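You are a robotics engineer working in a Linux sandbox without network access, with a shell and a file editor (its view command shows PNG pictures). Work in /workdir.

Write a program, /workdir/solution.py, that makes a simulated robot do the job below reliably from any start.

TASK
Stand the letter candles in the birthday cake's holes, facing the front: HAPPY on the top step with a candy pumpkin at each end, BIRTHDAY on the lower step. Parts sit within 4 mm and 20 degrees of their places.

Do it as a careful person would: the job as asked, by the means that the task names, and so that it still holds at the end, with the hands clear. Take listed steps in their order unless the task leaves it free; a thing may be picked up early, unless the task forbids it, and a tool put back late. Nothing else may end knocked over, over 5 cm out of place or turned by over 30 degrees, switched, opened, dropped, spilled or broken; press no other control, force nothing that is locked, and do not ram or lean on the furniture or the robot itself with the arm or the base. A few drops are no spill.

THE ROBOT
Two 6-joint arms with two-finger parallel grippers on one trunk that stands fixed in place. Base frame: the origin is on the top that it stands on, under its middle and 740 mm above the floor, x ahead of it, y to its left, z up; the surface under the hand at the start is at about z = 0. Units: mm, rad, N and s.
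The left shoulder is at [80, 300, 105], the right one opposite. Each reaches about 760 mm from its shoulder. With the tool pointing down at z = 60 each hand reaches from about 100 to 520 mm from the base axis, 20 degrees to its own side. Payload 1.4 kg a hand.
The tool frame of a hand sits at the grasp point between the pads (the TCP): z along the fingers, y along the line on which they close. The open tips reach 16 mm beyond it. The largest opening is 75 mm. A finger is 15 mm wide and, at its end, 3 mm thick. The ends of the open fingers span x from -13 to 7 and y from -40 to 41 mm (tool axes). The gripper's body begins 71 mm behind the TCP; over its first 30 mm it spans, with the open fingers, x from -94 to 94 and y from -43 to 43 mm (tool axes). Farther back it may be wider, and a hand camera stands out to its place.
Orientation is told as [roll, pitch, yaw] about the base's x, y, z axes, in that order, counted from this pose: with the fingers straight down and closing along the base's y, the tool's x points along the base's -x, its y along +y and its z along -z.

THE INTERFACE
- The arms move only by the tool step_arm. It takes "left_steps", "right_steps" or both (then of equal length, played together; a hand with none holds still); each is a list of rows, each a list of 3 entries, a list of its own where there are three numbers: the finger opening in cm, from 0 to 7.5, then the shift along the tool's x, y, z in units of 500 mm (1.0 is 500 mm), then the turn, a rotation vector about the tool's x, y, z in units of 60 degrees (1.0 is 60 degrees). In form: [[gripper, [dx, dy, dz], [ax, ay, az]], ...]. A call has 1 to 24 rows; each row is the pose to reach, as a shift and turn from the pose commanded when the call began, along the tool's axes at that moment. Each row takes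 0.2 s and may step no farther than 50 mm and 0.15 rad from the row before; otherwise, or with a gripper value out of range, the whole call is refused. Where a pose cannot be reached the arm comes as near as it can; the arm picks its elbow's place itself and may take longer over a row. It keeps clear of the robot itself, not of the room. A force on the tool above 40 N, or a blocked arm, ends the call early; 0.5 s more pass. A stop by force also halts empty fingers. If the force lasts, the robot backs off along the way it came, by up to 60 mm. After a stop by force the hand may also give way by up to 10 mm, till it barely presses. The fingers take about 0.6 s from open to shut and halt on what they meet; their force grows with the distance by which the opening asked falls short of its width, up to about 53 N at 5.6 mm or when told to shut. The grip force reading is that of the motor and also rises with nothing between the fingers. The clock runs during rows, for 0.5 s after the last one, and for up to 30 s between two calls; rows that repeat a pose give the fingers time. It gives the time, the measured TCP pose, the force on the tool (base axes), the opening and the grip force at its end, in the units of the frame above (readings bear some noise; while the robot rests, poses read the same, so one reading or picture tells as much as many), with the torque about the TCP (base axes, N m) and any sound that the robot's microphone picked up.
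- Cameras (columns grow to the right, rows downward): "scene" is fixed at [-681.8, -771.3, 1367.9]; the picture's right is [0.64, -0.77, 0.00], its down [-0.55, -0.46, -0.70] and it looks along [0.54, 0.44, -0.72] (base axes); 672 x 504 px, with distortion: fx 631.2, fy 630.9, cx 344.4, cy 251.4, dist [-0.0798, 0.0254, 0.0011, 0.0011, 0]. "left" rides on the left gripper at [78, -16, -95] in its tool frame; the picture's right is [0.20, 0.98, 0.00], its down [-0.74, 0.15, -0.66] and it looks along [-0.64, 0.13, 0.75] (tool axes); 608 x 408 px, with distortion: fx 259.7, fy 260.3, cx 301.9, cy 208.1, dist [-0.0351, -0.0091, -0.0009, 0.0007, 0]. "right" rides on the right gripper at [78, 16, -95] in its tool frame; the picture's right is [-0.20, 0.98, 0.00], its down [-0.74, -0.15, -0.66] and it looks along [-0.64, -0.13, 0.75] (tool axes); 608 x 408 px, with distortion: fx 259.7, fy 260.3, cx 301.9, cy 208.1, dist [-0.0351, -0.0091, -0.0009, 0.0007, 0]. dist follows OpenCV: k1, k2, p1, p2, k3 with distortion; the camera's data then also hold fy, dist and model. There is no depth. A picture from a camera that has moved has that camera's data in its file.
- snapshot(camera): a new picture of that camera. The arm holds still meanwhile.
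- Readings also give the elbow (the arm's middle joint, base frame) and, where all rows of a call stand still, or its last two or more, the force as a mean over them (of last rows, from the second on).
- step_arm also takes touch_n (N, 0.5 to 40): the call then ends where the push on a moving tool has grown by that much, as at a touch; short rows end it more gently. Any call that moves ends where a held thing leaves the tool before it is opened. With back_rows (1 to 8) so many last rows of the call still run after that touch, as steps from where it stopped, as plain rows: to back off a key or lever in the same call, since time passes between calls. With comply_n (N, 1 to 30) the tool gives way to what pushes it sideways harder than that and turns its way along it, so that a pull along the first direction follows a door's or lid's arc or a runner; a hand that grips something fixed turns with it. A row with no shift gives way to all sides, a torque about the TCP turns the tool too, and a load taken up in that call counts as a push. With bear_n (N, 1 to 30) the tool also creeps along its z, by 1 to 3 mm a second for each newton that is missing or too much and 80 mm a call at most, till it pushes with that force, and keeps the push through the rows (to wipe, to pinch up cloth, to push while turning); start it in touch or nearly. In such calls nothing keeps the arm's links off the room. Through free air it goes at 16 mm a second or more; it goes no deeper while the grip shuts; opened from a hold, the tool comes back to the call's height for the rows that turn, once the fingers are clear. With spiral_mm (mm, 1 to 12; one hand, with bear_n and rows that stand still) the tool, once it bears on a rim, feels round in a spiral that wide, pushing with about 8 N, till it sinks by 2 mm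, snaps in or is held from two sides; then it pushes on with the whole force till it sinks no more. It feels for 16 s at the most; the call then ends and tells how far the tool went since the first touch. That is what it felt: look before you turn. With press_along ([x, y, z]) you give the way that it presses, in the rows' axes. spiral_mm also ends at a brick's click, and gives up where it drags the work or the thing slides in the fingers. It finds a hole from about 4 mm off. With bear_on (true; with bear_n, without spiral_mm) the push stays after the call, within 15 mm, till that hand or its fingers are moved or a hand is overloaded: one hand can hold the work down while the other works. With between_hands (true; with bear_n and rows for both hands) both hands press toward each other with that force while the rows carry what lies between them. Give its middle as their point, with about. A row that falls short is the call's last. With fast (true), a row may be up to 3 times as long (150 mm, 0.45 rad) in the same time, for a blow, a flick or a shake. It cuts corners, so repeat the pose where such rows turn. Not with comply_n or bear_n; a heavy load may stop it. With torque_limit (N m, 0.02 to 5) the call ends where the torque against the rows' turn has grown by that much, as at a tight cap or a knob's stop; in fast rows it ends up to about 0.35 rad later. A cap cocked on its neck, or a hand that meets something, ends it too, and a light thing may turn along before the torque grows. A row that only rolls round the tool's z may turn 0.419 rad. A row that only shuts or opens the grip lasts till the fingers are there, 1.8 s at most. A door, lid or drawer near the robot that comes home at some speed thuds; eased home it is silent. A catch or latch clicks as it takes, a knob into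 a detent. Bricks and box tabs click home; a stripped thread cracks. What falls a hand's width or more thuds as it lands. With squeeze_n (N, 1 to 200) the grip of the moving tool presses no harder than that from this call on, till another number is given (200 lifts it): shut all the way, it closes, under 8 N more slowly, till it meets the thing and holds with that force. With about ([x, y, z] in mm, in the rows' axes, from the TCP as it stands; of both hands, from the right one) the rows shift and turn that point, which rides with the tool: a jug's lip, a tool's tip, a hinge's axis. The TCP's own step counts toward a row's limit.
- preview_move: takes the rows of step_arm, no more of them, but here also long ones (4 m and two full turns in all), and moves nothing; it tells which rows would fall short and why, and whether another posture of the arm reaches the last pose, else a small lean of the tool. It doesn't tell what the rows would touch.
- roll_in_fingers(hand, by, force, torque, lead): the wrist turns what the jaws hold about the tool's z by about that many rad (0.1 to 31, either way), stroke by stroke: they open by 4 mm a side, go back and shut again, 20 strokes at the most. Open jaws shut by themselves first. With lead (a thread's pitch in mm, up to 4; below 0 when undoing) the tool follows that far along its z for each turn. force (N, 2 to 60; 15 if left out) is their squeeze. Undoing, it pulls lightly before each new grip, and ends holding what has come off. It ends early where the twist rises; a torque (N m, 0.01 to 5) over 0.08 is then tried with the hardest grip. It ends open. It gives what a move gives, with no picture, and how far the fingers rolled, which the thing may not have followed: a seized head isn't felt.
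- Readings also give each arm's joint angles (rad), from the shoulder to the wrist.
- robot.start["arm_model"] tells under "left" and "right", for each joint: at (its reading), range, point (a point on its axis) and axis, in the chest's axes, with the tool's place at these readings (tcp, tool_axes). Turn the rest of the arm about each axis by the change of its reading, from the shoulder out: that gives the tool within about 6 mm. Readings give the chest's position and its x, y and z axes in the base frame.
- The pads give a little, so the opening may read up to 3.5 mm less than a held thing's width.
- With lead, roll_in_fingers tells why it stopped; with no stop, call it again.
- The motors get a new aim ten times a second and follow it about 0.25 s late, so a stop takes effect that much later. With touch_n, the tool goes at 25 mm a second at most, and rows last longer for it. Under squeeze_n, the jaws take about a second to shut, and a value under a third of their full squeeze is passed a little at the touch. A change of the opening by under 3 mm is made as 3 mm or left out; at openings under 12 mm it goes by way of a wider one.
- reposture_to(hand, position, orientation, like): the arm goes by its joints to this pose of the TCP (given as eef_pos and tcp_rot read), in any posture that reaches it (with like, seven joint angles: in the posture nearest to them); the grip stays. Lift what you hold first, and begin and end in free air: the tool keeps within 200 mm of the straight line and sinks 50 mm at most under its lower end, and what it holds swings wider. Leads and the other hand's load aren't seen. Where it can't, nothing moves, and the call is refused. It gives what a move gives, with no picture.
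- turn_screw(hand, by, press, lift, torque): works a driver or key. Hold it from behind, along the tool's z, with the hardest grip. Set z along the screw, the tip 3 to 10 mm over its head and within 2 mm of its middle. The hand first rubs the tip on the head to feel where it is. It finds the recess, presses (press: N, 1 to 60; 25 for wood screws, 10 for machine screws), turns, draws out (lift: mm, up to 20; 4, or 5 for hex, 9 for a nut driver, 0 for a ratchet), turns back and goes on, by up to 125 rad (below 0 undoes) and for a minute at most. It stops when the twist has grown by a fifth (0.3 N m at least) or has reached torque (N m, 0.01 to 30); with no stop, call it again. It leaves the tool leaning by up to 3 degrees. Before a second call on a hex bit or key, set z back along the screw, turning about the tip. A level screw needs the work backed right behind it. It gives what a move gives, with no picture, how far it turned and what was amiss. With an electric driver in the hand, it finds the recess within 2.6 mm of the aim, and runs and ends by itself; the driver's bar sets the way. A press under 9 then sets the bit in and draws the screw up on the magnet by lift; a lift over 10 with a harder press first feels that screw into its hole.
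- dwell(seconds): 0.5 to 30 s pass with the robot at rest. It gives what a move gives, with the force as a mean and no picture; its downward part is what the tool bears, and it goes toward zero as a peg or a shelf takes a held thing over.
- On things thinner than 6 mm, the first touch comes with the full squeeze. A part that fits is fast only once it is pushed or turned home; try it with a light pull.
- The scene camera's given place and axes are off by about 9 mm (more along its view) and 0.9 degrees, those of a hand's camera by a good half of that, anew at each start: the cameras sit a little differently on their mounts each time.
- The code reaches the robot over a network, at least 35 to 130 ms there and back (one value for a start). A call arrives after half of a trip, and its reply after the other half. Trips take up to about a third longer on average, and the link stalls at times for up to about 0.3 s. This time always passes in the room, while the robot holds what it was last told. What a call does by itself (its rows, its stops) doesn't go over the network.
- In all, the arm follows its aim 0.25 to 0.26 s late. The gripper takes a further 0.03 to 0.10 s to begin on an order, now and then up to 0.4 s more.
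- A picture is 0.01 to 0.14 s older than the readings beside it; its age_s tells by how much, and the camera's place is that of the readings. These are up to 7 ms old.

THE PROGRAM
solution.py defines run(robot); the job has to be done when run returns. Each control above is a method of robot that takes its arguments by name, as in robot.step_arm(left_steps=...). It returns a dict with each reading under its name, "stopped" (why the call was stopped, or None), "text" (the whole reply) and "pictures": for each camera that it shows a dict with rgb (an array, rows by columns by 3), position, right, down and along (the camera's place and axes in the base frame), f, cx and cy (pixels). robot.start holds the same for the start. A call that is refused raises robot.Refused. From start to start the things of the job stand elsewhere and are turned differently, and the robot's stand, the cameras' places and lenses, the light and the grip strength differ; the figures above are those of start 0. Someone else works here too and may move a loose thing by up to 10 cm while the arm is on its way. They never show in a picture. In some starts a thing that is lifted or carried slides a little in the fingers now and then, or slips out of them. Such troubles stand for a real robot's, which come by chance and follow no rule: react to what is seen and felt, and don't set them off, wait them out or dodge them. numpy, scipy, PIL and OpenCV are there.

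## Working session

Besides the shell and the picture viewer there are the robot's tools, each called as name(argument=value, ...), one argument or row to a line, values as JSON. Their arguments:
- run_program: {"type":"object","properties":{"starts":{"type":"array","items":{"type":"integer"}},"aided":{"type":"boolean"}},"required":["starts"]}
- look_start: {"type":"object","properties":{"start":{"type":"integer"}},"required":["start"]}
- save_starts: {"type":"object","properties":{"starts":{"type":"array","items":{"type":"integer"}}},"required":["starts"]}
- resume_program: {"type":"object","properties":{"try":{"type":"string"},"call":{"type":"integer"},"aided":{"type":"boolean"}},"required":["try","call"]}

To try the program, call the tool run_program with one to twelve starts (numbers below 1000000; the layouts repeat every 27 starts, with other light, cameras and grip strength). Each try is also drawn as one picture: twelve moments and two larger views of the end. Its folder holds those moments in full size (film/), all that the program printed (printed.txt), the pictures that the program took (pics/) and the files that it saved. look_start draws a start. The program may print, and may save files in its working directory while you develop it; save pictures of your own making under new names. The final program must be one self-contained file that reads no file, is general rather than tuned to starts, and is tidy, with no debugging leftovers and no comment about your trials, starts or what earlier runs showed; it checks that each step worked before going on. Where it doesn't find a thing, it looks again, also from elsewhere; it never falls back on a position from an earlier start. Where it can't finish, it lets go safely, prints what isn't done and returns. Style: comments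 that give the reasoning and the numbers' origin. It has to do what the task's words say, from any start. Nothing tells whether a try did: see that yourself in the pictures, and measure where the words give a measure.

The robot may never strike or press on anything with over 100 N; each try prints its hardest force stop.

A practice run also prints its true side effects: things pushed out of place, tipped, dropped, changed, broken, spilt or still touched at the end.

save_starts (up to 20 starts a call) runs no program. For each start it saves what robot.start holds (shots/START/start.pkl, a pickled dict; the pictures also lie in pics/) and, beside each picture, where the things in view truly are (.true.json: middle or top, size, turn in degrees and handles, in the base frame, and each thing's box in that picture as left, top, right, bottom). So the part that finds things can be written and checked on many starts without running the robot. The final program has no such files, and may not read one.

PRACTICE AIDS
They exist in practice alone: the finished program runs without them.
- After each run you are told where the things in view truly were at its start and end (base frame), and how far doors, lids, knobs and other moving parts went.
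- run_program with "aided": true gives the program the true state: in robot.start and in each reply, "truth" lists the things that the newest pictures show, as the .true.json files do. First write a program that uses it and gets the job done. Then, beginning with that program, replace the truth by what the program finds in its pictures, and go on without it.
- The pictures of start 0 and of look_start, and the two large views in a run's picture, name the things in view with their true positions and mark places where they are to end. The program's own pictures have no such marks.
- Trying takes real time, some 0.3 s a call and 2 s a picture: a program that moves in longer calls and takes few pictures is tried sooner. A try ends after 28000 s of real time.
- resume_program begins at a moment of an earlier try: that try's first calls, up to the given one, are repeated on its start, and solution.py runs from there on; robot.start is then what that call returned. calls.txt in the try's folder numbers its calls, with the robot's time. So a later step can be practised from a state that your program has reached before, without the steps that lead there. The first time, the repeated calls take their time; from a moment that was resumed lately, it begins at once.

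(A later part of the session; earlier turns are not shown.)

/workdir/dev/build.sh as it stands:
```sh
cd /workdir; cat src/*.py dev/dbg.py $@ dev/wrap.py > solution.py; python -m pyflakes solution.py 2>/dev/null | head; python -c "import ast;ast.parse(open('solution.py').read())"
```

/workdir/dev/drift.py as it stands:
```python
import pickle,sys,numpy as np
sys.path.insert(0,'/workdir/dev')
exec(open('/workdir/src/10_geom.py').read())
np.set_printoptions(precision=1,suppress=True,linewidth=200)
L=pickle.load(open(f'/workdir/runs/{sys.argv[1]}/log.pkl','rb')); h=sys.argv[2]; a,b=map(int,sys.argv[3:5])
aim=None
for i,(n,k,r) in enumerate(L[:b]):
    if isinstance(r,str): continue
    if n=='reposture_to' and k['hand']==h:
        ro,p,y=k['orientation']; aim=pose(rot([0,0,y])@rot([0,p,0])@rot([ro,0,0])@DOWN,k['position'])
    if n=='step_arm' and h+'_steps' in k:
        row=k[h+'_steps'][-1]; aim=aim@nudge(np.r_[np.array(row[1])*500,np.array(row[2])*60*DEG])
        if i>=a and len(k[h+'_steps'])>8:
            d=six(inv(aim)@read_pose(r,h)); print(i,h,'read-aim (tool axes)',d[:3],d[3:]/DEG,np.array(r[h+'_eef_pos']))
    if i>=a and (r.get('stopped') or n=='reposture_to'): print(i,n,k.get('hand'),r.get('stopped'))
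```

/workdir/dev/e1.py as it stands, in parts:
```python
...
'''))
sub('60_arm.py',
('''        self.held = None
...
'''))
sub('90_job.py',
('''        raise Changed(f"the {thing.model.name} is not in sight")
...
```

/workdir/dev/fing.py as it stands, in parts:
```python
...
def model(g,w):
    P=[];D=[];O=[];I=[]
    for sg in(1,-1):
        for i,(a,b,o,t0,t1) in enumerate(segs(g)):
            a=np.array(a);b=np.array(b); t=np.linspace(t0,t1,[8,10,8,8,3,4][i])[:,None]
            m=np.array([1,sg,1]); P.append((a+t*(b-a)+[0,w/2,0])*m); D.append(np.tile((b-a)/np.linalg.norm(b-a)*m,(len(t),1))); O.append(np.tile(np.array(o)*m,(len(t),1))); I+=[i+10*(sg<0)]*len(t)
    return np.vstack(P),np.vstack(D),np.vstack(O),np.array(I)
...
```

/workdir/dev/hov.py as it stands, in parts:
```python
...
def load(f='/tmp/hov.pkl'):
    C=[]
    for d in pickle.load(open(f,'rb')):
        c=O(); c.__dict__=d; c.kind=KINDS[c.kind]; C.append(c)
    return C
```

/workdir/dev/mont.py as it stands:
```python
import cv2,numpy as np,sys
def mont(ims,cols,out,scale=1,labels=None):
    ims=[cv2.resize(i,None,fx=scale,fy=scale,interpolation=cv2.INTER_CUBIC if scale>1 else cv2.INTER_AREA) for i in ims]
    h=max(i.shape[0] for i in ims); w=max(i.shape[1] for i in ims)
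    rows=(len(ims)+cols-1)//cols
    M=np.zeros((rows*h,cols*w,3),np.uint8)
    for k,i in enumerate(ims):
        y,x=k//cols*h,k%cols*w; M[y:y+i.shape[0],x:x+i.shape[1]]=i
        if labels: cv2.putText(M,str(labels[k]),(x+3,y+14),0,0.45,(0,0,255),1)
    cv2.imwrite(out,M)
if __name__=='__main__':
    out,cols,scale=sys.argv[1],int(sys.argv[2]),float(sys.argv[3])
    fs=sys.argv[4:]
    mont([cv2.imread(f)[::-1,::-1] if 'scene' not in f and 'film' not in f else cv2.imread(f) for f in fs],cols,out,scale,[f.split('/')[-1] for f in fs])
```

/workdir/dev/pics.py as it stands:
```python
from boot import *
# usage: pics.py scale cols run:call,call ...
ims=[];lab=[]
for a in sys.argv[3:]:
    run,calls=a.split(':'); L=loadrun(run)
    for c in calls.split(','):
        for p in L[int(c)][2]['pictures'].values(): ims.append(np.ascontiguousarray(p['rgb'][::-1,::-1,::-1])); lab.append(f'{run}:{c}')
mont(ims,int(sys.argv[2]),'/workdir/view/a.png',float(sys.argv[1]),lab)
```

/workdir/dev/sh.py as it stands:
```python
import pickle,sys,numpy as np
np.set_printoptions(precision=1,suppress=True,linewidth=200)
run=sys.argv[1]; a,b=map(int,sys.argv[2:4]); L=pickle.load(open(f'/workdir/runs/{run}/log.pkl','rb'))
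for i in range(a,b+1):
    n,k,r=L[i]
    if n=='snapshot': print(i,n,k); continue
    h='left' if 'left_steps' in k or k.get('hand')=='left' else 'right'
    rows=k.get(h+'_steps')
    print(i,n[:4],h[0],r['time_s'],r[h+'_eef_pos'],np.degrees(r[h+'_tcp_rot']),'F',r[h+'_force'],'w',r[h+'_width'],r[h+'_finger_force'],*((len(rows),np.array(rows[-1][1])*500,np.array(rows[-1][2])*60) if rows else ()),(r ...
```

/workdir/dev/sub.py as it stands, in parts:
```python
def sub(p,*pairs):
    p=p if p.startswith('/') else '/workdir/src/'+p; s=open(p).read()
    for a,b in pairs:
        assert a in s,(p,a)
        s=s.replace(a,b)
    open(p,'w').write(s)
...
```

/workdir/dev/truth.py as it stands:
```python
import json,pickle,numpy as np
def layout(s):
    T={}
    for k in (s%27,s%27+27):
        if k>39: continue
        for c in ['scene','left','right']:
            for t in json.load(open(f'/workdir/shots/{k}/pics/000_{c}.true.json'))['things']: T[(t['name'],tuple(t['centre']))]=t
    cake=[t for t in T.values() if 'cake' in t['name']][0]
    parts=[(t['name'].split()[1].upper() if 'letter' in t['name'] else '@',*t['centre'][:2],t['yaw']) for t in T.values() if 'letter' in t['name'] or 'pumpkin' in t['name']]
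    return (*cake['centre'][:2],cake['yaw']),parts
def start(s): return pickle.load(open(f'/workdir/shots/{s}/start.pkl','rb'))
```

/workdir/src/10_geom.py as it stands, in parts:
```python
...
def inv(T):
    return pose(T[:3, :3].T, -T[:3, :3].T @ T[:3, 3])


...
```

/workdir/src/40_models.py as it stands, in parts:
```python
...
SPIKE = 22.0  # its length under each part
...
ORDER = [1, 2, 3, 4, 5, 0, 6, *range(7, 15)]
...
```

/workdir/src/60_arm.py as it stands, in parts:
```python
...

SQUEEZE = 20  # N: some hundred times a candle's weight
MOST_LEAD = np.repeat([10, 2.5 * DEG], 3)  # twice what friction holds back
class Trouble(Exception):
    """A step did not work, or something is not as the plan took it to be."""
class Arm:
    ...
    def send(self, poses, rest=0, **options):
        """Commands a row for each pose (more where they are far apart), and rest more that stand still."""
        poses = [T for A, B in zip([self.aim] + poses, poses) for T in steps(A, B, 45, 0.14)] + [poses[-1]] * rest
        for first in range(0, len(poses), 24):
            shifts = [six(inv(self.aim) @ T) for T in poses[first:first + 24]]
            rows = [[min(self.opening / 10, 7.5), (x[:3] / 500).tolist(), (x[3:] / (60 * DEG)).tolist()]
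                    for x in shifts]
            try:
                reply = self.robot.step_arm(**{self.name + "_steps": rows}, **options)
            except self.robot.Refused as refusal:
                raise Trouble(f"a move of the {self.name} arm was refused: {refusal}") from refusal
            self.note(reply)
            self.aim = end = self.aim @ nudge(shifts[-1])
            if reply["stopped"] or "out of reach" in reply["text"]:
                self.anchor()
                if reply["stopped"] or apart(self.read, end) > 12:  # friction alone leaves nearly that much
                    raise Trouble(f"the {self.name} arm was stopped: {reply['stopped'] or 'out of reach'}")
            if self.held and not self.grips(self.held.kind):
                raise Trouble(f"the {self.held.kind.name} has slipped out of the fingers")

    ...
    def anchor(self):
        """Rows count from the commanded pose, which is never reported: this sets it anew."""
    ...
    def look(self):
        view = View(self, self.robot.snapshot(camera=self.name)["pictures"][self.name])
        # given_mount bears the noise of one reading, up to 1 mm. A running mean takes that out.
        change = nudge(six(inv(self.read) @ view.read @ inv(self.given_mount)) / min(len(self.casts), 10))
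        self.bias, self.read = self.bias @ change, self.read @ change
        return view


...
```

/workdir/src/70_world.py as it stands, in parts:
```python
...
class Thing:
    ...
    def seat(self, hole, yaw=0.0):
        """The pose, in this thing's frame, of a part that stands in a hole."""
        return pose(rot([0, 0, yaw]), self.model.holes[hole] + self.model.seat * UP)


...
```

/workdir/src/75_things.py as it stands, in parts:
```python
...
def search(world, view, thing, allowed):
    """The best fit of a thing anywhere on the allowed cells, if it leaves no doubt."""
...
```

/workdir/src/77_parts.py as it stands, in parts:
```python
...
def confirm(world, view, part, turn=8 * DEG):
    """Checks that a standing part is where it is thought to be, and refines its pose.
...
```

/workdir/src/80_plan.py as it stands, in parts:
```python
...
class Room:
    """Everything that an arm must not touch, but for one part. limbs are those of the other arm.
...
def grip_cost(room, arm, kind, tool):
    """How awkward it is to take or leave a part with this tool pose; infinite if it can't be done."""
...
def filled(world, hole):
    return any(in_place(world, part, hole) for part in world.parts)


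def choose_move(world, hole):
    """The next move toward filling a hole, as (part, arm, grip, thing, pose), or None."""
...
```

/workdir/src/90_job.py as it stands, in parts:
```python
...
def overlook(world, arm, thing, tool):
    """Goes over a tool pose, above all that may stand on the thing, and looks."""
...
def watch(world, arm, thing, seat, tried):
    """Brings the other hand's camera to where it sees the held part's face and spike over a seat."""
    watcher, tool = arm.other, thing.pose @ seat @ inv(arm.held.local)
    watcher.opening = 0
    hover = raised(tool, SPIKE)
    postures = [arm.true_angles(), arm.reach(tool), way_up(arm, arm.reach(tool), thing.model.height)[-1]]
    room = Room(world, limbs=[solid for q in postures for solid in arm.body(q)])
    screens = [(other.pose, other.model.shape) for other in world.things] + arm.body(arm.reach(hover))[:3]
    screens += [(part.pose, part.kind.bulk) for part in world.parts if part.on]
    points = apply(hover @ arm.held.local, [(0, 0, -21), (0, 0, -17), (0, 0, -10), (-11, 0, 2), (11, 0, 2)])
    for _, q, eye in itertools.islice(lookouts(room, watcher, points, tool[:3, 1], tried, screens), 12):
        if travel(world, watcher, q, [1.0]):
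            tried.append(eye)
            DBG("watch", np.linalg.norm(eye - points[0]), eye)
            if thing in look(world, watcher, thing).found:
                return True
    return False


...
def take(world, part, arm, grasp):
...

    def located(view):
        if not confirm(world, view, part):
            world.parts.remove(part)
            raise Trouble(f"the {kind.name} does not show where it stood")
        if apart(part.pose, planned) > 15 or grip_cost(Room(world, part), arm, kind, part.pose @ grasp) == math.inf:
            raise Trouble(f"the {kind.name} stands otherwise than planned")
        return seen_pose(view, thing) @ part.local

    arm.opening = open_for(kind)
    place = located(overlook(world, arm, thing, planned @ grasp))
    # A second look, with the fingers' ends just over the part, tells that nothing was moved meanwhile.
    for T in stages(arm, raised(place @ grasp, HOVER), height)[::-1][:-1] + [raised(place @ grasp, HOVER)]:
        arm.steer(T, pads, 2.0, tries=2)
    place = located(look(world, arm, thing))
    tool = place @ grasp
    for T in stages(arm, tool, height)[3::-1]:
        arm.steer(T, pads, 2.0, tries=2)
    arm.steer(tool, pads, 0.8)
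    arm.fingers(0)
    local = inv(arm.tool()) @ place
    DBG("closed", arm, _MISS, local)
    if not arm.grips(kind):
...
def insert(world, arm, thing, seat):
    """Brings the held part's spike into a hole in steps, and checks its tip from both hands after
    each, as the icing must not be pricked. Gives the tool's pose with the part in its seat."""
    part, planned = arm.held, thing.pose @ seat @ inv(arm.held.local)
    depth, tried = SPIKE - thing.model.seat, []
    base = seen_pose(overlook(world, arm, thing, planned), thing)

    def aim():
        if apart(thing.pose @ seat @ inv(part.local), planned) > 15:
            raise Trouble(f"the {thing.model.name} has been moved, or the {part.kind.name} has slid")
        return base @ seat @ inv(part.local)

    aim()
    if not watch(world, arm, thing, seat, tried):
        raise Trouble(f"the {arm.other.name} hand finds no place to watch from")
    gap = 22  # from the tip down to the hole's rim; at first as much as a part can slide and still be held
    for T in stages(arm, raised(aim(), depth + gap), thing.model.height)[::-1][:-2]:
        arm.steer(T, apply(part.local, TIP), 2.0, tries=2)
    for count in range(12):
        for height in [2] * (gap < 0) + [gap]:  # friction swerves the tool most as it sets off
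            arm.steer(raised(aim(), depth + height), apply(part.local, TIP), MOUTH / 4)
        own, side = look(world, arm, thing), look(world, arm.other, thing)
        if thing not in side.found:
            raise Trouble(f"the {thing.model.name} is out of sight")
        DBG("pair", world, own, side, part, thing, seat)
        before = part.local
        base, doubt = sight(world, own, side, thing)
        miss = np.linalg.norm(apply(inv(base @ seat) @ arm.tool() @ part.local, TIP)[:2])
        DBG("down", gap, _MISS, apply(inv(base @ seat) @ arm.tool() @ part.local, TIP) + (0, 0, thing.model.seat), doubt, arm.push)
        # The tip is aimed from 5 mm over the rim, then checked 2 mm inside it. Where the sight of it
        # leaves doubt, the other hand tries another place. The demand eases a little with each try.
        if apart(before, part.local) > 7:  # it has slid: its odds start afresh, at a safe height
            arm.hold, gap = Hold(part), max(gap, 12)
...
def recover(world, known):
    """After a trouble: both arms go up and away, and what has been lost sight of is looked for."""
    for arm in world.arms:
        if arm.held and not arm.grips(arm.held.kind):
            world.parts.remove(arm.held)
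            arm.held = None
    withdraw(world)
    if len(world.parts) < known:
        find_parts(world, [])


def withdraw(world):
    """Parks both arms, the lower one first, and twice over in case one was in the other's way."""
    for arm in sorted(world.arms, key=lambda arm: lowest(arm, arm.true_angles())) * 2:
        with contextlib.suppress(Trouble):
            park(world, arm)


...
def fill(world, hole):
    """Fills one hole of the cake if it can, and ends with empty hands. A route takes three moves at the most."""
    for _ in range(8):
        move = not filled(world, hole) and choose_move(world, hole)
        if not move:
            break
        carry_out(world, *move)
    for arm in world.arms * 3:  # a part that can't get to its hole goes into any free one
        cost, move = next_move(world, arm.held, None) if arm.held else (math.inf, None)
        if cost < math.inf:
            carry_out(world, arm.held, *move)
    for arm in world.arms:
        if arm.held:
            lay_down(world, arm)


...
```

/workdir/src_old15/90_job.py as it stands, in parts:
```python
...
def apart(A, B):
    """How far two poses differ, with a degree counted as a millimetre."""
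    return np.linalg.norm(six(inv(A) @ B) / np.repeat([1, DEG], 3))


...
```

```bash
cd /workdir; cat dev/rp.py dev/boot.py | head -80; python dev/pics.py 1.0 3 027_start146:1170,1189,1290,1474,1480,1592 027_start154:118,124,276; grep -n "MOVE hole 12" runs/027_start146/printed.txt; python dev/sh.py 024_start134 472 479 | cut -c1-200
```

```text
from boot import *
import boot,traceback
exec(open('/workdir/dev/dbg.py').read(),boot.__dict__)
def replay(run,stop=10**9):
    R=boot.REC=Replay(run,stop)
    try: boot.run(R)
    except Exception as e:
        tb=e.__traceback__; fr={}
        while tb: fr[tb.tb_frame.f_code.co_name]=tb.tb_frame.f_locals; tb=tb.tb_next
        if not isinstance(e,EndOfLog): traceback.print_exc(limit=-2)
        return fr
if __name__=='__main__': replay(sys.argv[1],*map(int,sys.argv[2:]))
import glob,json,pickle,sys,os,time
def DBG(*a): pass
_MISS=None
for f in sorted(x[:-3] for x in os.listdir('/workdir/src') if x.endswith('.py')): exec(open(f'/workdir/src/{f}.py').read())
from mont import mont
from truth import layout
np.set_printoptions(precision=2,suppress=True,linewidth=200)
def loadrun(run):
    """list of (name,kwargs,reply) with pictures filled in"""
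    d=f'/workdir/runs/{run}'; L=pickle.load(open(d+'/log.pkl','rb'))
    F={c:sorted(glob.glob(f'{d}/pics/*_{c}.png'),key=lambda f:int(os.path.basename(f).split('_')[0])) for c in('left','right','scene')}
    for i,(n,k,r) in enumerate(L):
        if isinstance(r,dict):
            for c,p in r['pictures'].items(): p['file']=F[c].pop(0); p['rgb']=cv2.imread(p['file'])[...,::-1]
    return L
class R0:
    def __init__(s,st): s.start=st
def surveys():
    out={}
    for d in sorted(glob.glob('/workdir/runs/009_*')):
        L=loadrun(os.path.basename(d)); s=int(d.split('start')[1]); pics=[]
        for n,k,r in L:
            if n=='snapshot': pics.append((k['camera'],r['pictures'][k['camera']],last[k['camera']+'_width']))
            else: last=r
        out[s]=(L[0][2],pics)
    import logs
    for run,s in(('005_start3',3),('006_start15',15)):
        S=logs.snaps(run,['block','cake']); out[s]=(pickle.load(open(f'/workdir/shots/{s}/start.pkl','rb')),[(x['h'],x['pic'],x['r'][x['h']+'_width']) for x in S if x['h']!='scene'])
    return out
def blocks_of(parts):
    out=[]
    for sg in(1,-1):
        P=np.array([p[1:3] for p in parts if p[2]*sg>0 and p[0]!='@']); best=None
        H=np.array([(u,v) for u in(-84,-28,28,84) for v in(-40,40)])
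        for yaw in np.arange(-140,-40,0.25):
            Q=H@rot([0,0,yaw*DEG])[:2,:2].T
            for h in Q:
                c=P[0]-h
                d=P[:,None]-(Q+c)[None]; j=np.linalg.norm(d,axis=2).argmin(1); e=d[np.arange(len(P)),j]; c=c+e.mean(0); e=((e-e.mean(0))**2).sum()
                if best is None or e<best[0]: best=(e,c,yaw)
        out.append(upright(*best[1],best[2]*DEG))
    return out
def draw(pic,T,groups,im=None,k=2):
    if im is None: im=cv2.resize(pic.rgb[...,::-1].astype(np.uint8),None,fx=k,fy=k,interpolation=cv2.INTER_CUBIC)
    for j,g in enumerate(groups):
        P=apply(T,g[0]); P=P[pic.shows(P)]
        for u in pic.px(P): cv2.circle(im,tuple(np.round((u+.5)*k-.5).astype(int)),1,[(255,0,0),(0,255,0),(0,0,255),(255,0,255),(255,255,0)][j%5],-1)
    return im
class EndOfLog(Exception): pass
class Replay:
    """plays a try's replies back, whatever is asked"""
    class Refused(Exception): pass
    def __init__(s,run,stop=10**9): s.L=loadrun(run); s.start=s.L[0][2]; s.log=[0]; s.stop=stop
    def __getattr__(s,n):
        def f(**k):
            i=len(s.log)
            if i>=min(len(s.L),s.stop): raise EndOfLog()
            if s.L[i][0]!=n:
                if n!='snapshot' and s.L[i][0]=='snapshot': return next(r for m,_,r in s.L[i::-1] if m!='snapshot')
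                while n=='snapshot' and s.L[i][0]!=n:
                    s.log.append(0); i+=1
                    if i>=len(s.L): raise EndOfLog()
            s.log.append(0); return s.L[i][2]
        return f
def truth_of(r):
    t=r.get('truth'); return (t['things'] if isinstance(t,dict) else t) or []
457:[1095] MOVE hole 12 D cost 20.7 left tilt 20 cake [ 85. -44.  62.] 150
482:[1167] MOVE hole 12 D cost 10.8 right tilt 14 cake [ 51. -44.  62.] 0
495:[1187] MOVE hole 12 D cost 22.0 right tilt 0 cake [ 51. -44.  62.] 0
508:[1206] MOVE hole 12 D cost 22.1 left tilt 20 cake [119. -44.  62.] 150
536:[1286] MOVE hole 12 D cost 10.8 right tilt 14 cake [ 51. -44.  62.] 0
549:[1307] MOVE hole 12 D cost 21.4 right tilt 20 cake [ 51. -44.  62.] 0
472 step l 731.5 [318.2, 247.6, 62.5] [ -2.8 -21.2 -85.6] F [-0.3, 0.0, 1.5] w 23.9 0.0 2 [1.3 0.  4.2] [-0.1 -0.1  0.2]  
473 step l 732.5 [317.5, 247.4, 56.8] [ -2.8 -21.2 -85.7] F [-1.0, -0.6, 2.6] w 23.9 0.1 2 [ 2.  -0.2  5. ] [ 0. -0. -0.]  
474 step l 734.4 [317.5, 247.1, 56.7] [ -2.8 -21.2 -85.8] F [0.4, 0.7, 3.7] w 8.7 36.0 2 [0. 0. 0.] [0. 0. 0.]  
475 step l 735.4 [318.4, 247.1, 59.6] [ -2.7 -21.2 -85.8] F [-2.2, 0.4, -3.3] w 8.7 35.7 2 [-1.8 -0.1 -4.8] [-0. -0. -0.]  
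476 step l 736.4 [318.1, 247.0, 65.2] [ -2.7 -21.2 -85.8] F [-0.1, 0.9, -2.6] w 8.7 36.3 2 [-2.1 -0.7 -6.1] [ 0.  -0.  -0.1]  
477 step l 737.9 [317.6, 249.9, 79.3] [ -2.5 -21.  -85.7] F [-3.6, -0.6, -1.7] w 8.7 19.3 2 [ -3.8  -0.6 -10.4] [ 0.  -0.  -0.1] stopped in row 2 (left hand): the force on the tool passed i 
478 repo l 738.7 [317.3, 249.9, 79.3] [ -2.5 -21.  -85.7] F [0.0, 0.4, -0.8] w 8.7 18.9  
479 step l 742.1 [235.1, 429.3, 211.7] [ 15.7   0.9 -60.4] F [0.1, -0.2, -0.5] w 8.7 18.8 13 [ 126.6  -76.8 -189.1] [-22.6  25.3 -22. ]  
```

View /workdir/view/a.png

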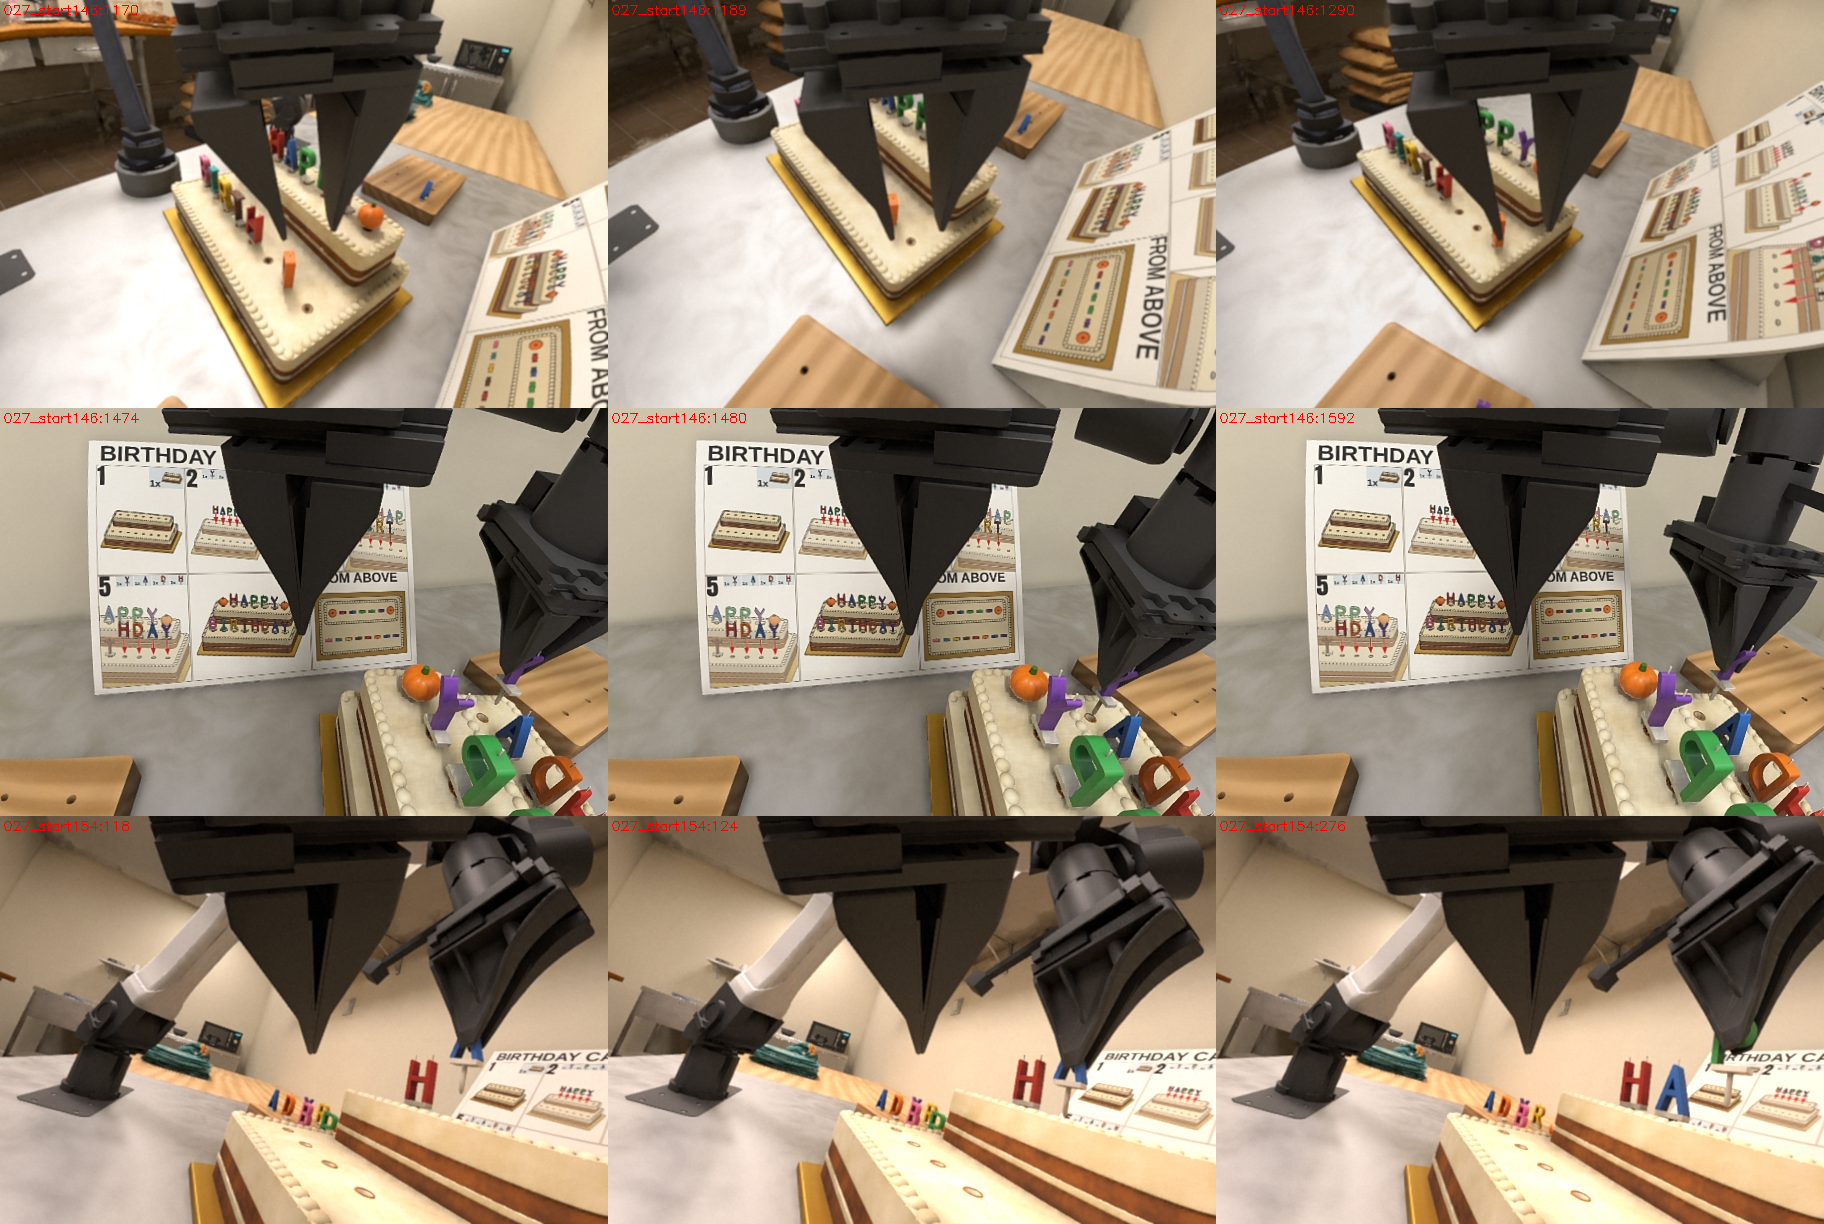

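```bash
cd /workdir; cat > dev/lifts.py <<'E'
import pickle,sys,glob,re,numpy as np
np.set_printoptions(precision=1,suppress=True,linewidth=200)
rows=[]
for d in sorted(glob.glob('/workdir/runs/02[1247]_*')):
    try: L=pickle.load(open(d+'/log.pkl','rb'))
    except Exception: continue
    txt=open(d+'/printed.txt').read().split('\n')
    for j,l in enumerate(txt):
        m=re.match(r'\[(\d+)\]  closed width ([\d.]+) miss \[(.*)\] y (.*)',l)
        if not m: continue
        i=int(m[1]); h='left' if 'left_steps' in L[i][1] else 'right'
        src=[x for x in txt[j-2:j] if 'look' in x][0].split()[3].split(':')[0] if len([x for x in txt[j-2:j] if 'look' in x][0].split())>3 else '?'
        kind=txt[j-1].split()[1]
        hold=next((x for x in txt[j:j+14] if 'hold turn' in x),None)
        if not hold: continue
        t=float(hold.split()[2]); sh=np.array(re.search(r'shift \[(.*?)\]',hold)[1].split(),float)
        ff=[L[i+k][2][h+'_finger_force'] for k in range(5)]; w=[L[i+k][2][h+'_width'] for k in range(5)]
        P=np.array([L[i+k][2][h+'_eef_pos'] for k in range(-1,6)])
        lat=np.linalg.norm(P[1:,:2]-P[0,:2],axis=1)
        rows.append((sh[1],t,d[-12:],i,h,src,kind,ff,w,lat,P[1,2]-P[0,2],m[4]))
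print(len(rows)); ff=np.array([r[7] for r in rows]); print('share over 30 N at close, and in the next steps',(ff>30).mean(0))
S=np.array([r[0] for r in rows]); print('shift z percentiles',np.percentile(S,[1,10,50,90,99]))
for hi in (0,1): k=(ff[:,0]>30)==hi; print(hi,k.sum(),S[k].mean(),S[k].std())
for r in sorted(rows,key=lambda r:-r[0])[:14]: print(*r)
print()
for r in sorted(rows,key=lambda r:-abs(r[1]))[:6]: print(*r)
E
python dev/lifts.py
```

```text
583
share over 30 N at close, and in the next steps [0.8 0.8 0.7 0.7 0.7]
shift z percentiles [-3.1 -2.  -0.9  0.4  2. ]
0 139 -0.6453237410071943 1.0011664435595842
1 444 -0.902027027027027 1.3157638959555664
16.2 2.5 027_start136 245 left block P [38.1, 18.7, 18.4, 19.4, 19.0] [8.6, 8.8, 8.8, 8.9, 8.8] [1.4 0.6 1.1 1.5 2.7 4.5] -2.299999999999997 0.7
6.5 -1.3 024_start134 474 left block B [36.0, 35.7, 36.3, 19.3, 18.9] [8.7, 8.7, 8.7, 8.7, 8.7] [  0.3   0.9   0.7   2.5   2.5 199.7] -0.09999999999999432 -0.0
3.9 -1.5 s/021_start5 912 left block D [35.2, 35.2, 18.0, 18.4, 18.3] [8.8, 8.8, 8.8, 8.8, 8.8] [0.4 0.9 2.3 1.8 1.3 1.3] -0.10000000000000142 1.1
3.0 -0.2 027_start151 854 left block D [35.5, 35.8, 18.8, 19.1, 19.0] [8.6, 8.6, 8.8, 8.8, 8.8] [1.1 0.9 0.5 0.5 0.4 0.5] -0.29999999999999716 -0.3
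2.6 -0.7 s/021_start8 174 left block A [34.6, 34.4, 16.6, 17.7, 16.6] [8.6, 8.6, 8.6, 8.6, 8.6] [0.6 0.4 0.8 0.5 0.9 0.6] -1.0999999999999943 -0.6
2.4 1.1 024_start117 509 right cake Y [21.9, 21.8, 21.7, 21.7, 21.7] [8.6, 8.6, 8.6, 8.6, 8.6] [1.3 2.  1.7 1.2 1.5 3.4] 3.0 -0.7
1.9 -0.0 027_start143 939 left block D [34.2, 34.0, 34.0, 34.1, 34.1] [8.6, 8.6, 8.6, 8.6, 8.6] [0.5 0.6 1.4 0.4 1.1 1.5] 0.10000000000000142 -0.4
1.8 0.2 027_start143 494 right block pumpkin [17.5, 16.6, 17.2, 16.8, 17.4] [24.6, 24.6, 24.6, 24.6, 24.6] [1.1 1.5 1.1 0.3 0.6 0.6] -0.09999999999999432 -1.2
1.8 0.5 027_start150 1247 right block Y [37.9, 38.2, 38.2, 38.0, 37.3] [8.5, 8.5, 8.5, 8.5, 8.5] [0.1 1.3 0.7 0.4 0.7 1.3] 0.10000000000000142 0.1
1.7 -0.3 024_start112 511 left block pumpkin [20.1, 19.7, 19.6, 19.7, 20.1] [24.6, 24.6, 24.6, 24.6, 24.6] [0.4 0.5 0.3 0.6 0.7 0.5] -0.30000000000000426 -0.4
1.6 1.0 027_start148 1118 left block D [42.3, 41.4, 41.2, 42.1, 41.9] [8.5, 8.5, 8.5, 8.5, 8.5] [0.6 0.3 0.4 0.3 0.7 0.2] -0.10000000000000142 0.7
1.5 0.5 024_start111 474 right block pumpkin [16.0, 16.0, 16.8, 16.3, 16.0] [24.8, 24.8, 24.8, 24.8, 24.8] [1.2 1.7 0.9 1.4 1.2 0.8] -0.7999999999999972 -0.6
1.3 1.8 /021_start15 1006 right block Y [35.4, 35.6, 35.1, 35.1, 35.8] [8.4, 8.4, 8.4, 8.4, 8.4] [1.4 1.7 1.3 0.6 0.5 0.6] -1.0 -0.3
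1.3 0.3 027_start151 42 right block H [28.9, 28.4, 28.7, 20.0, 19.9] [8.8, 8.8, 8.8, 8.8, 8.8] [0.3 0.9 1.  1.7 0.7 1.4] -0.7000000000000028 0.4

0.3 4.4 027_start136 3191 left cake H [34.4, 34.5, 35.0, 34.5, 34.3] [8.3, 8.3, 8.3, 8.3, 8.3] [2.9 2.8 2.3 2.4 2.  0.1] 3.200000000000003 -0.2
-3.3 3.6 027_start151 912 left block A [34.4, 34.6, 34.6, 35.0, 34.3] [8.6, 8.6, 8.6, 8.6, 8.6] [1.1 1.  0.5 0.5 0.6 0.2] -0.3999999999999986 -0.6
-1.6 -3.4 /021_start11 545 left cake pumpkin [16.8, 16.7, 16.4, 16.6, 16.4] [24.4, 24.4, 24.4, 24.4, 24.4] [0.9 0.9 0.8 1.3 0.6 0.8] -0.5999999999999943 -0.6
-1.2 3.3 /021_start16 714 right block T [35.9, 35.4, 35.5, 35.1, 35.2] [8.1, 8.1, 8.1, 8.1, 8.1] [0.9 0.4 0.4 0.6 1.5 0.5] -0.7000000000000028 -0.5
-1.0 -3.3 s/021_start5 510 right cake B [32.3, 32.3, 32.0, 32.5, 32.7] [8.8, 8.8, 8.8, 8.8, 8.8] [0.7 0.8 0.9 2.6 1.3 1.9] -1.1999999999999886 0.1
-2.0 -3.3 /022_start87 697 right block pumpkin [15.8, 15.9, 15.8, 15.7, 16.3] [24.4, 24.4, 24.4, 24.4, 24.4] [0.3 0.6 1.5 1.1 1.  0.4] -0.7000000000000028 0.0
```

```bash
cd /workdir; cat >> dev/lifts.py <<'E'
print('---- drops of the finger force')
import collections
C=collections.defaultdict(list); cache={}
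for r in rows:
    if r[6]=='pumpkin': continue
    d=glob.glob('/workdir/runs/*'+r[2].split('/')[-1])[0]
    if d not in cache: cache={d:pickle.load(open(d+'/log.pkl','rb'))}
    L=cache[d]; h=r[4]; f=[];i=r[3]; dt=[]; tl=L[i][2]['time_s']
    while i<len(L):
        x=L[i][2]
        if not isinstance(x,str) and h+'_width' in x:
            if x[h+'_width']>12 or x[h+'_width']<5: break
            f.append(x[h+'_finger_force'])
        i+=1
    f=np.array(f)
    k='low' if f[0]<27 else 'high' if f.min()>27 else int(np.argmax(f<27))
    C[k,r[5]].append(r[0])
for k in sorted(C,key=str): v=np.array(C[k]); print(k,len(v),'mean %.1f sd %.1f max %.1f'%(v.mean(),v.std(),v.max()))
E
python dev/lifts.py | sed -n '/----/,$p'; python - <<'E'
import pickle
L=pickle.load(open('/workdir/runs/027_start136/log.pkl','rb'))
for i in (245,246,249,273): print(L[i][2]['text'][:900],'\n')
E
```

```text
---- drops of the finger force
('high', '?') 2 mean -1.5 sd 0.7 max -0.8
('high', 'block') 372 mean -1.0 sd 0.9 max 1.9
('high', 'cake') 66 mean -0.7 sd 0.8 max 0.7
('low', 'block') 55 mean -1.0 sd 1.0 max 1.1
('low', 'cake') 7 mean -0.4 sd 1.4 max 2.4
(1, 'block') 2 mean 7.5 sd 8.7 max 16.2
(2, 'block') 3 mean 3.2 sd 0.5 max 3.9
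(2, 'cake') 1 mean -0.6 sd 0.0 max -0.6
(3, 'block') 3 mean 2.6 sd 2.8 max 6.5
(4, 'block') 2 mean -1.4 sd 0.2 max -1.2
(5, 'block') 1 mean -1.3 sd 0.0 max -1.3
time_s: 409.1
left_eef_pos: [347.6, 284.9, 57.2]
left_tcp_rot: [0.017, -0.452, -1.157]
left_force: [-1.1, -0.9, 0.3]
left_mean force: [1.61, 0.58, 1.0]
left_ft_torque: [-0.02, 0.07, 0.01]
left_width: 8.6
left_finger_force: 38.1
left_joint angles: [-0.051, -0.014, 0.0, 2.108, 0.86, 1.157, -1.164]
left_elbow: [76.1, 300.8, 369.0]
right_eef_pos: [246.2, -430.2, 214.5]
right_tcp_rot: [-0.319, 0.018, 1.117]
right_force: [0.1, 1.0, -1.8]
right_mean force: [-0.52, 0.69, -1.03]
right_ft_torque: [0.03, -0.06, -0.07]
right_width: 0.0
right_finger_force: 0.1
right_joint angles: [-0.389, -0.408, 0.0, 1.834, 1.396, 1.607, -1.515]
right_elbow: [-18.0, -267.8, 346.9]
left joints allow a turn about the tool's z of: [0.873, -3.491]
chest position: [0.2, -0.1, 105.0]
chest axes: [[1.0, 0.0, 0.0], [0.0, 1.0, 0.0], [0.0, 0.0, 1.0]] 

time_s: 410.6
left_eef_pos: [349.4, 284.2, 62.0]
left_tcp_rot: [0.023, -0.455, -1.161]
left_force: [0.3, 0.2, -1.4]
left_ft_torque: [0.0, -0.02, 0.01]
left_width: 8.8
left_finger_force: 18.7
left_joint angles: [-0.049, -0.019, 0.0, 2.093, 0.873, 1.155, -1.164]
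left_elbow: [74.9, 300.9, 369.0]
right_eef_pos: [246.2, -430.2, 214.5]
right_tcp_rot: [-0.319, 0.018, 1.117]
right_force: [-0.6, 0.9, -1.7]
right_ft_torque: [-0.04, -0.08, -0.07]
right_width: 0.0
right_finger_force: 0.1
right_joint angles: [-0.389, -0.408, 0.0, 1.834, 1.396, 1.607, -1.515]
right_elbow: [-18.0, -267.8, 346.9]
left joints allow a turn about the tool's z of: [0.873, -3.491]
chest position: [0.2, -0.1, 105.0]
chest axes: [[1.0, 0.0, 0.0], [0.0, 1.0, 0.0], [0.0, 0.0, 1.0]] 

time_s: 413.8
left_eef_pos: [346.9, 286.3, 90.7]
left_tcp_rot: [0.011, -0.438, -1.152]
left_force: [1.6, 0.1, -7.4]
left_ft_torque: [-0.12, -0.07, 0.04]
left_width: 8.8
left_finger_force: 19.0
left_joint angles: [-0.051, -0.037, 0.0, 1.991, 1.009, 1.168, -1.164]
left_elbow: [70.1, 301.1, 369.1]
right_eef_pos: [246.2, -430.2, 214.5]
right_tcp_rot: [-0.319, 0.018, 1.117]
right_force: [0.1, 0.2, -0.4]
right_ft_torque: [0.02, -0.13, -0.07]
right_width: 0.0
right_finger_force: 0.0
right_joint angles: [-0.389, -0.408, 0.0, 1.834, 1.396, 1.607, -1.515]
right_elbow: [-18.0, -267.8, 346.9]
left joints allow a turn about the tool's z of: [0.873, -3.491]
chest position: [0.2, -0.1, 105.0]
chest axes: [[1.0, 0.0, -0.0001], [0.0, 1.0, -0.0001], [0.0001, 0.0001, 1.0]] 

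time_s: 459.8
left_eef_pos: [405.6, 185.5, 244.6]
left_tcp_rot: [0.185, -0.466, -1.513]
left_force: [-1.2, -0.1, -1.0]
left_ft_torque: [-0.02, 0.0, -0.02]
left_width: 0.0
left_finger_force: 18.0
left_joint angles: [0.257, 0.211, 0.0, 1.117, 1.471, 1.199, -1.147]
left_elbow: [133.1, 281.0, 363.0]
right_eef_pos: [246.4, -431.8, 215.1]
right_tcp_rot: [-0.316, 0.029, 1.11]
right_force: [0.6, 0.6, 0.3]
right_ft_torque: [-0.01, -0.01, 0.0]
right_width: 0.0
right_finger_force: 0.1
right_joint angles: [-0.382, -0.4, 0.0, 1.829, 1.4, 1.623, -1.506]
right_elbow: [-16.9, -268.9, 348.0]
left joints allow a turn about the tool's z of: [0.873, -3.316]
chest position: [0.2, -0.1, 105.0]
chest axes: [[1.0, 0.0, 0.0], [0.0, 1.0, 0.0], [0.0, 0.0, 1.0]]
heard: thud
stopped in row 10 (left hand): the held thing left the tool; the commanded pose is now the measured one 
```

```bash
cd /workdir; cp -r src src_old27; cat dev/sub.py; for h in left right; do python dev/drift.py 027_start143 $h 0 1100 | python -c "
import sys,re,numpy as np
R=[np.array(re.findall(r'\[(.*?)\]',l)[0].split(),float) for l in sys.stdin if 'read-aim' in l]
R=np.array(R); print('$h',len(R),R.mean(0).round(1),np.linalg.norm(R,axis=1).mean().round(1),np.linalg.norm(R,axis=1).max().round(1))"; done; python dev/drift.py 027_start148 right 600 1000 | cut -c1-120; grep -n "squeeze" runs/00[3-8]*/solution.py | head -8 | cut -c1-180
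```

```text
def sub(p,*pairs):
    p=p if p.startswith('/') else '/workdir/src/'+p; s=open(p).read()
    for a,b in pairs:
        assert a in s,(p,a)
        s=s.replace(a,b)
    open(p,'w').write(s)
def between(p,a,b,new):
    p=p if p.startswith('/') else '/workdir/src/'+p; s=open(p).read(); i=s.index(a); j=s.index(b,i) if b else len(s)
    open(p,'w').write(s[:i]+new+s[j:])
left 42 [ 0.8 -0.7 -1.1] 3.2 5.9
right 42 [ 0.1 -0.2 -0.3] 3.0 8.0
600 right read-aim (tool axes) [ 2.2 -2.2  0.6] [-0.2  0.5 -0.9] [347.6 -52.8 226.4]
604 right read-aim (tool axes) [-1.3  0.3  0.7] [ 0.2 -0.6  0.4] [437.9 -29.2 229.8]
648 right read-aim (tool axes) [3.3 1.7 1.2] [ 0.3  0.5 -0.8] [ 426.9 -483.8  107.7]
670 right read-aim (tool axes) [ 1.8 -0.2  1.6] [0.5 0.6 0.9] [ 271.7 -145.4  227.3]
675 right read-aim (tool axes) [-0.9 -1.6  0. ] [ 0.2 -0.1  0. ] [310.8 -63.4 223.8]
711 right read-aim (tool axes) [ 0.1 -1.9 -0.5] [ 0.7 -0.4  0.3] [ 250.1 -441.9  222.7]
746 reposture_to left None
750 right read-aim (tool axes) [-1.1  2.   0.8] [-0.7 -0.1 -0.6] [ 538.2 -229.1  253.6]
816 right read-aim (tool axes) [-0.7 -1.8  2. ] [ 0.4 -0.1  0.2] [ 250.8 -441.7  220.4]
840 right read-aim (tool axes) [-2.7  0.3  1.3] [ 0.2 -0.4 -0.5] [ 204.6 -183.2  190.8]
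845 reposture_to left None
846 right read-aim (tool axes) [-0.7 -3.   0.7] [0.6 0.2 0.5] [ 251.5 -441.9  222.1]
856 right read-aim (tool axes) [-1.4 -1.7 -0.2] [ 0.2  0.3 -0.4] [ 195.7 -307.7  131.1]
897 right read-aim (tool axes) [0.3 0.1 1.8] [ 0.4  0.6 -0.8] [ 156.9 -108.9  191.4]
899 right read-aim (tool axes) [ 3.7 -4.2  0.8] [0.6 0.2 0.1] [243.8 -85.8 187.8]
927 right read-aim (tool axes) [-2.7  0.5 -0.7] [ 0.3 -0.6  0.5] [374.8 -45.3 231.5]
967 right read-aim (tool axes) [ 0.9 -1.4 -2.5] [-0.3  0.3  0.5] [ 350.  -368.5  111.2]
989 right read-aim (tool axes) [1.  0.1 1.4] [-0.1  0.1 -0.6] [252.5 -81.8 223.8]
993 right read-aim (tool axes) [ 1.4 -0.3  0.2] [0.2 0.1 0.3] [335.5 -59.5 225. ]
runs/005_start3/solution.py:108:        r=b.move(h,b.cmd[h],grip=0,hold=6,squeeze_n=20); print(r['left_width'],r['left_finger_force'],r['left_force']); b.snap(h,'closed')
runs/007_start3/solution.py:84:        r=b.move(h,b.cmd[h],grip=0,hold=6,squeeze_n=20); print(r['left_width'],r['left_finger_force'],r['left_force']); b.snap(h,'closed')
```

```bash
cd /workdir/dev; python - <<'E'
from sub import *
sub('60_arm.py',
 ("SQUEEZE = 20  # N: some hundred times a candle's weight",
  "SQUEEZE = 32  # N: a spike that catches in its hole pulls with the block's weight, and must not slide"),
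 ('''            if reply["stopped"] or "out of reach" in reply["text"]:
                self.anchor()
''','''            if reply["stopped"]:  # that resets the commanded poses of both arms
                self.other.anchor()
            if reply["stopped"] or "out of reach" in reply["text"]:
                self.anchor()
'''))
sub('90_job.py',
 ('''    """Brings the other hand's camera to where it sees the held part's face and spike over a seat."""
''','''    """Brings the other hand's camera to where it sees the held part's face and spike over a seat,
    away from the places that were tried. Gives its view from there, or None."""
'''),
 ('''            if thing in look(world, watcher, thing).found:
                return True
    return False
''','''            view = look(world, watcher, thing)
            if thing in view.found:
                return view
    return None
'''),
 ('''    def located(view):
        if not confirm(world, view, part):
''','''    def located(view, close):
        # From high up a finger may hide the part. The edges of what it stands on then have to do.
        if not confirm(world, view, part) and (close or thing not in view.found):
'''),
 ("place = located(overlook(world, arm, thing, planned @ grasp))","place = located(overlook(world, arm, thing, planned @ grasp), close=False)"),
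 ("place = located(look(world, arm, thing))","place = located(look(world, arm, thing), close=True)"),
 ('''    part, planned = arm.held, thing.pose @ seat @ inv(arm.held.local)
    depth, tried = SPIKE - thing.model.seat, []
''','''    part, stood, planned = arm.held, thing.pose, thing.pose @ seat @ inv(arm.held.local)
    depth, tried = SPIKE - thing.model.seat, []
'''),
 ('''        if apart(thing.pose @ seat @ inv(part.local), planned) > 15:
            raise Trouble(f"the {thing.model.name} has been moved, or the {part.kind.name} has slid")
''','''        if apart(thing.pose @ seat, stood @ seat) > 15:
            raise Trouble(f"the {thing.model.name} has been moved")
        # A part that has slid is barely held, so it is carried off again only if the hand has no room here.
        tool = thing.pose @ seat @ inv(part.local)
        if apart(tool, planned) > 15 and grip_cost(Room(world), arm, part.kind, tool) == math.inf:
            raise Trouble(f"the {part.kind.name} has slid in the fingers")
'''),
 ('''        if thing not in side.found:
            raise Trouble(f"the {thing.model.name} is out of sight")
''','''        side = side if thing in side.found else watch(world, arm, thing, seat, tried)
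        if not side:
            raise Trouble(f"the {thing.model.name} is out of sight")
'''),
 ('''    withdraw(world)
    if len(world.parts) < known:
''','''    withdraw(world)
    for arm in world.arms:
        arm.anchor()
    if len(world.parts) < known:
'''),
 ('''    """Fills one hole of the cake if it can, and ends with empty hands. A route takes three moves at the most."""
    for _ in range(8):
        move = not filled(world, hole) and choose_move(world, hole)
''','''    """Fills one hole of the cake if it can, and ends with empty hands. A route takes three moves at the
    most. Once as many moves have failed as there are parts, something is amiss that no retry mends."""
    for _ in range(8):
        move = not filled(world, hole) and len(world.failed) < len(ORDER) and choose_move(world, hole)
'''))
E
cd /workdir; diff -r src_old27 src | grep -c '^[<>]'; awk 'length>120{print FILENAME": "FNR}' src/*.py; sh dev/build.sh; (cd dev; time timeout 500 python rp.py 027_start146 130 2>&1 | tail -25 | cut -c1-150)
```

```text
43
src/90_job.py: 245
[82] look left cake:132/134@274,6,-19
    confirm H 109/114 [-0.8  0.5  0.1] [ 0.5 -2.9 -2.7]
[82] MOVE hole 1 H cost 20.0 left tilt 20 cake [-68.  42. 108.] 0
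[85] look left cake:127/146@274,6,-19 block:54/69@395,-299,91
    confirm H 75/81 [ 0.5 -0.5 -0.3] [ 0.4 -0.3  2.6]
[90] look left cake:75/80@274,6,-19 block:54/70@395,-300,91
    confirm H 81/83 [ 0.2  0.2 -0.3] [ 0.2 -0.3 -0.1]
[96]  closed width 8.6 miss [-0.7 -0.4 -0.7] y -0.1
[106] look left cake:107/113@274,6,-19 block:71/74@392,363,80 block:71/91@395,-300,91
[107] watch 228.05873209355144 [ 129.1 -136.3  145.6]
[108] look right cake:128/167@274,6,-19
[113] look left cake:81/81@274,7,-19 block:52/52@392,363,80 block:50/59@395,-300,91
[114] look right cake:130/166@274,7,-19
      hold turn 1.1 shift [ 1.  -1.4] left [0.1 0.1] [114] h22 steer [ 0.5 -0.4 -0.5] tip [-1.8  0.9 22.8] doubt 0.2 F 2.7
[118] look left cake:76/76@274,7,-19 block:58/67@395,-300,91
[119] look right cake:123/166@274,7,-19
      hold turn 1.5 shift [ 1.1 -1.6] left [0.2 0.2] [119] h5 steer [0.1 0.1 0.5] tip [-0.1  0.4  4.7] doubt 0.1 F 2.2
[123] look left cake:75/75@274,7,-19 block:60/71@396,-300,91
[124] look right cake:123/165@274,7,-19
      hold turn 1.5 shift [ 1.2 -1.8] left [0.1 0.2] [124] h-2 steer [ 0.2 -0.5 -0.1] tip [-0.3  0.8 -1.9] doubt 0.0 F 2.7
[125] sink 13 2.6
[126] sink 10 3.5
[127] sink 8 3.3
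[128] sink 6 1.7
[129] sink 3 2.8
real	1m14.820s
user	1m16.156s
sys	0m1.336s
```

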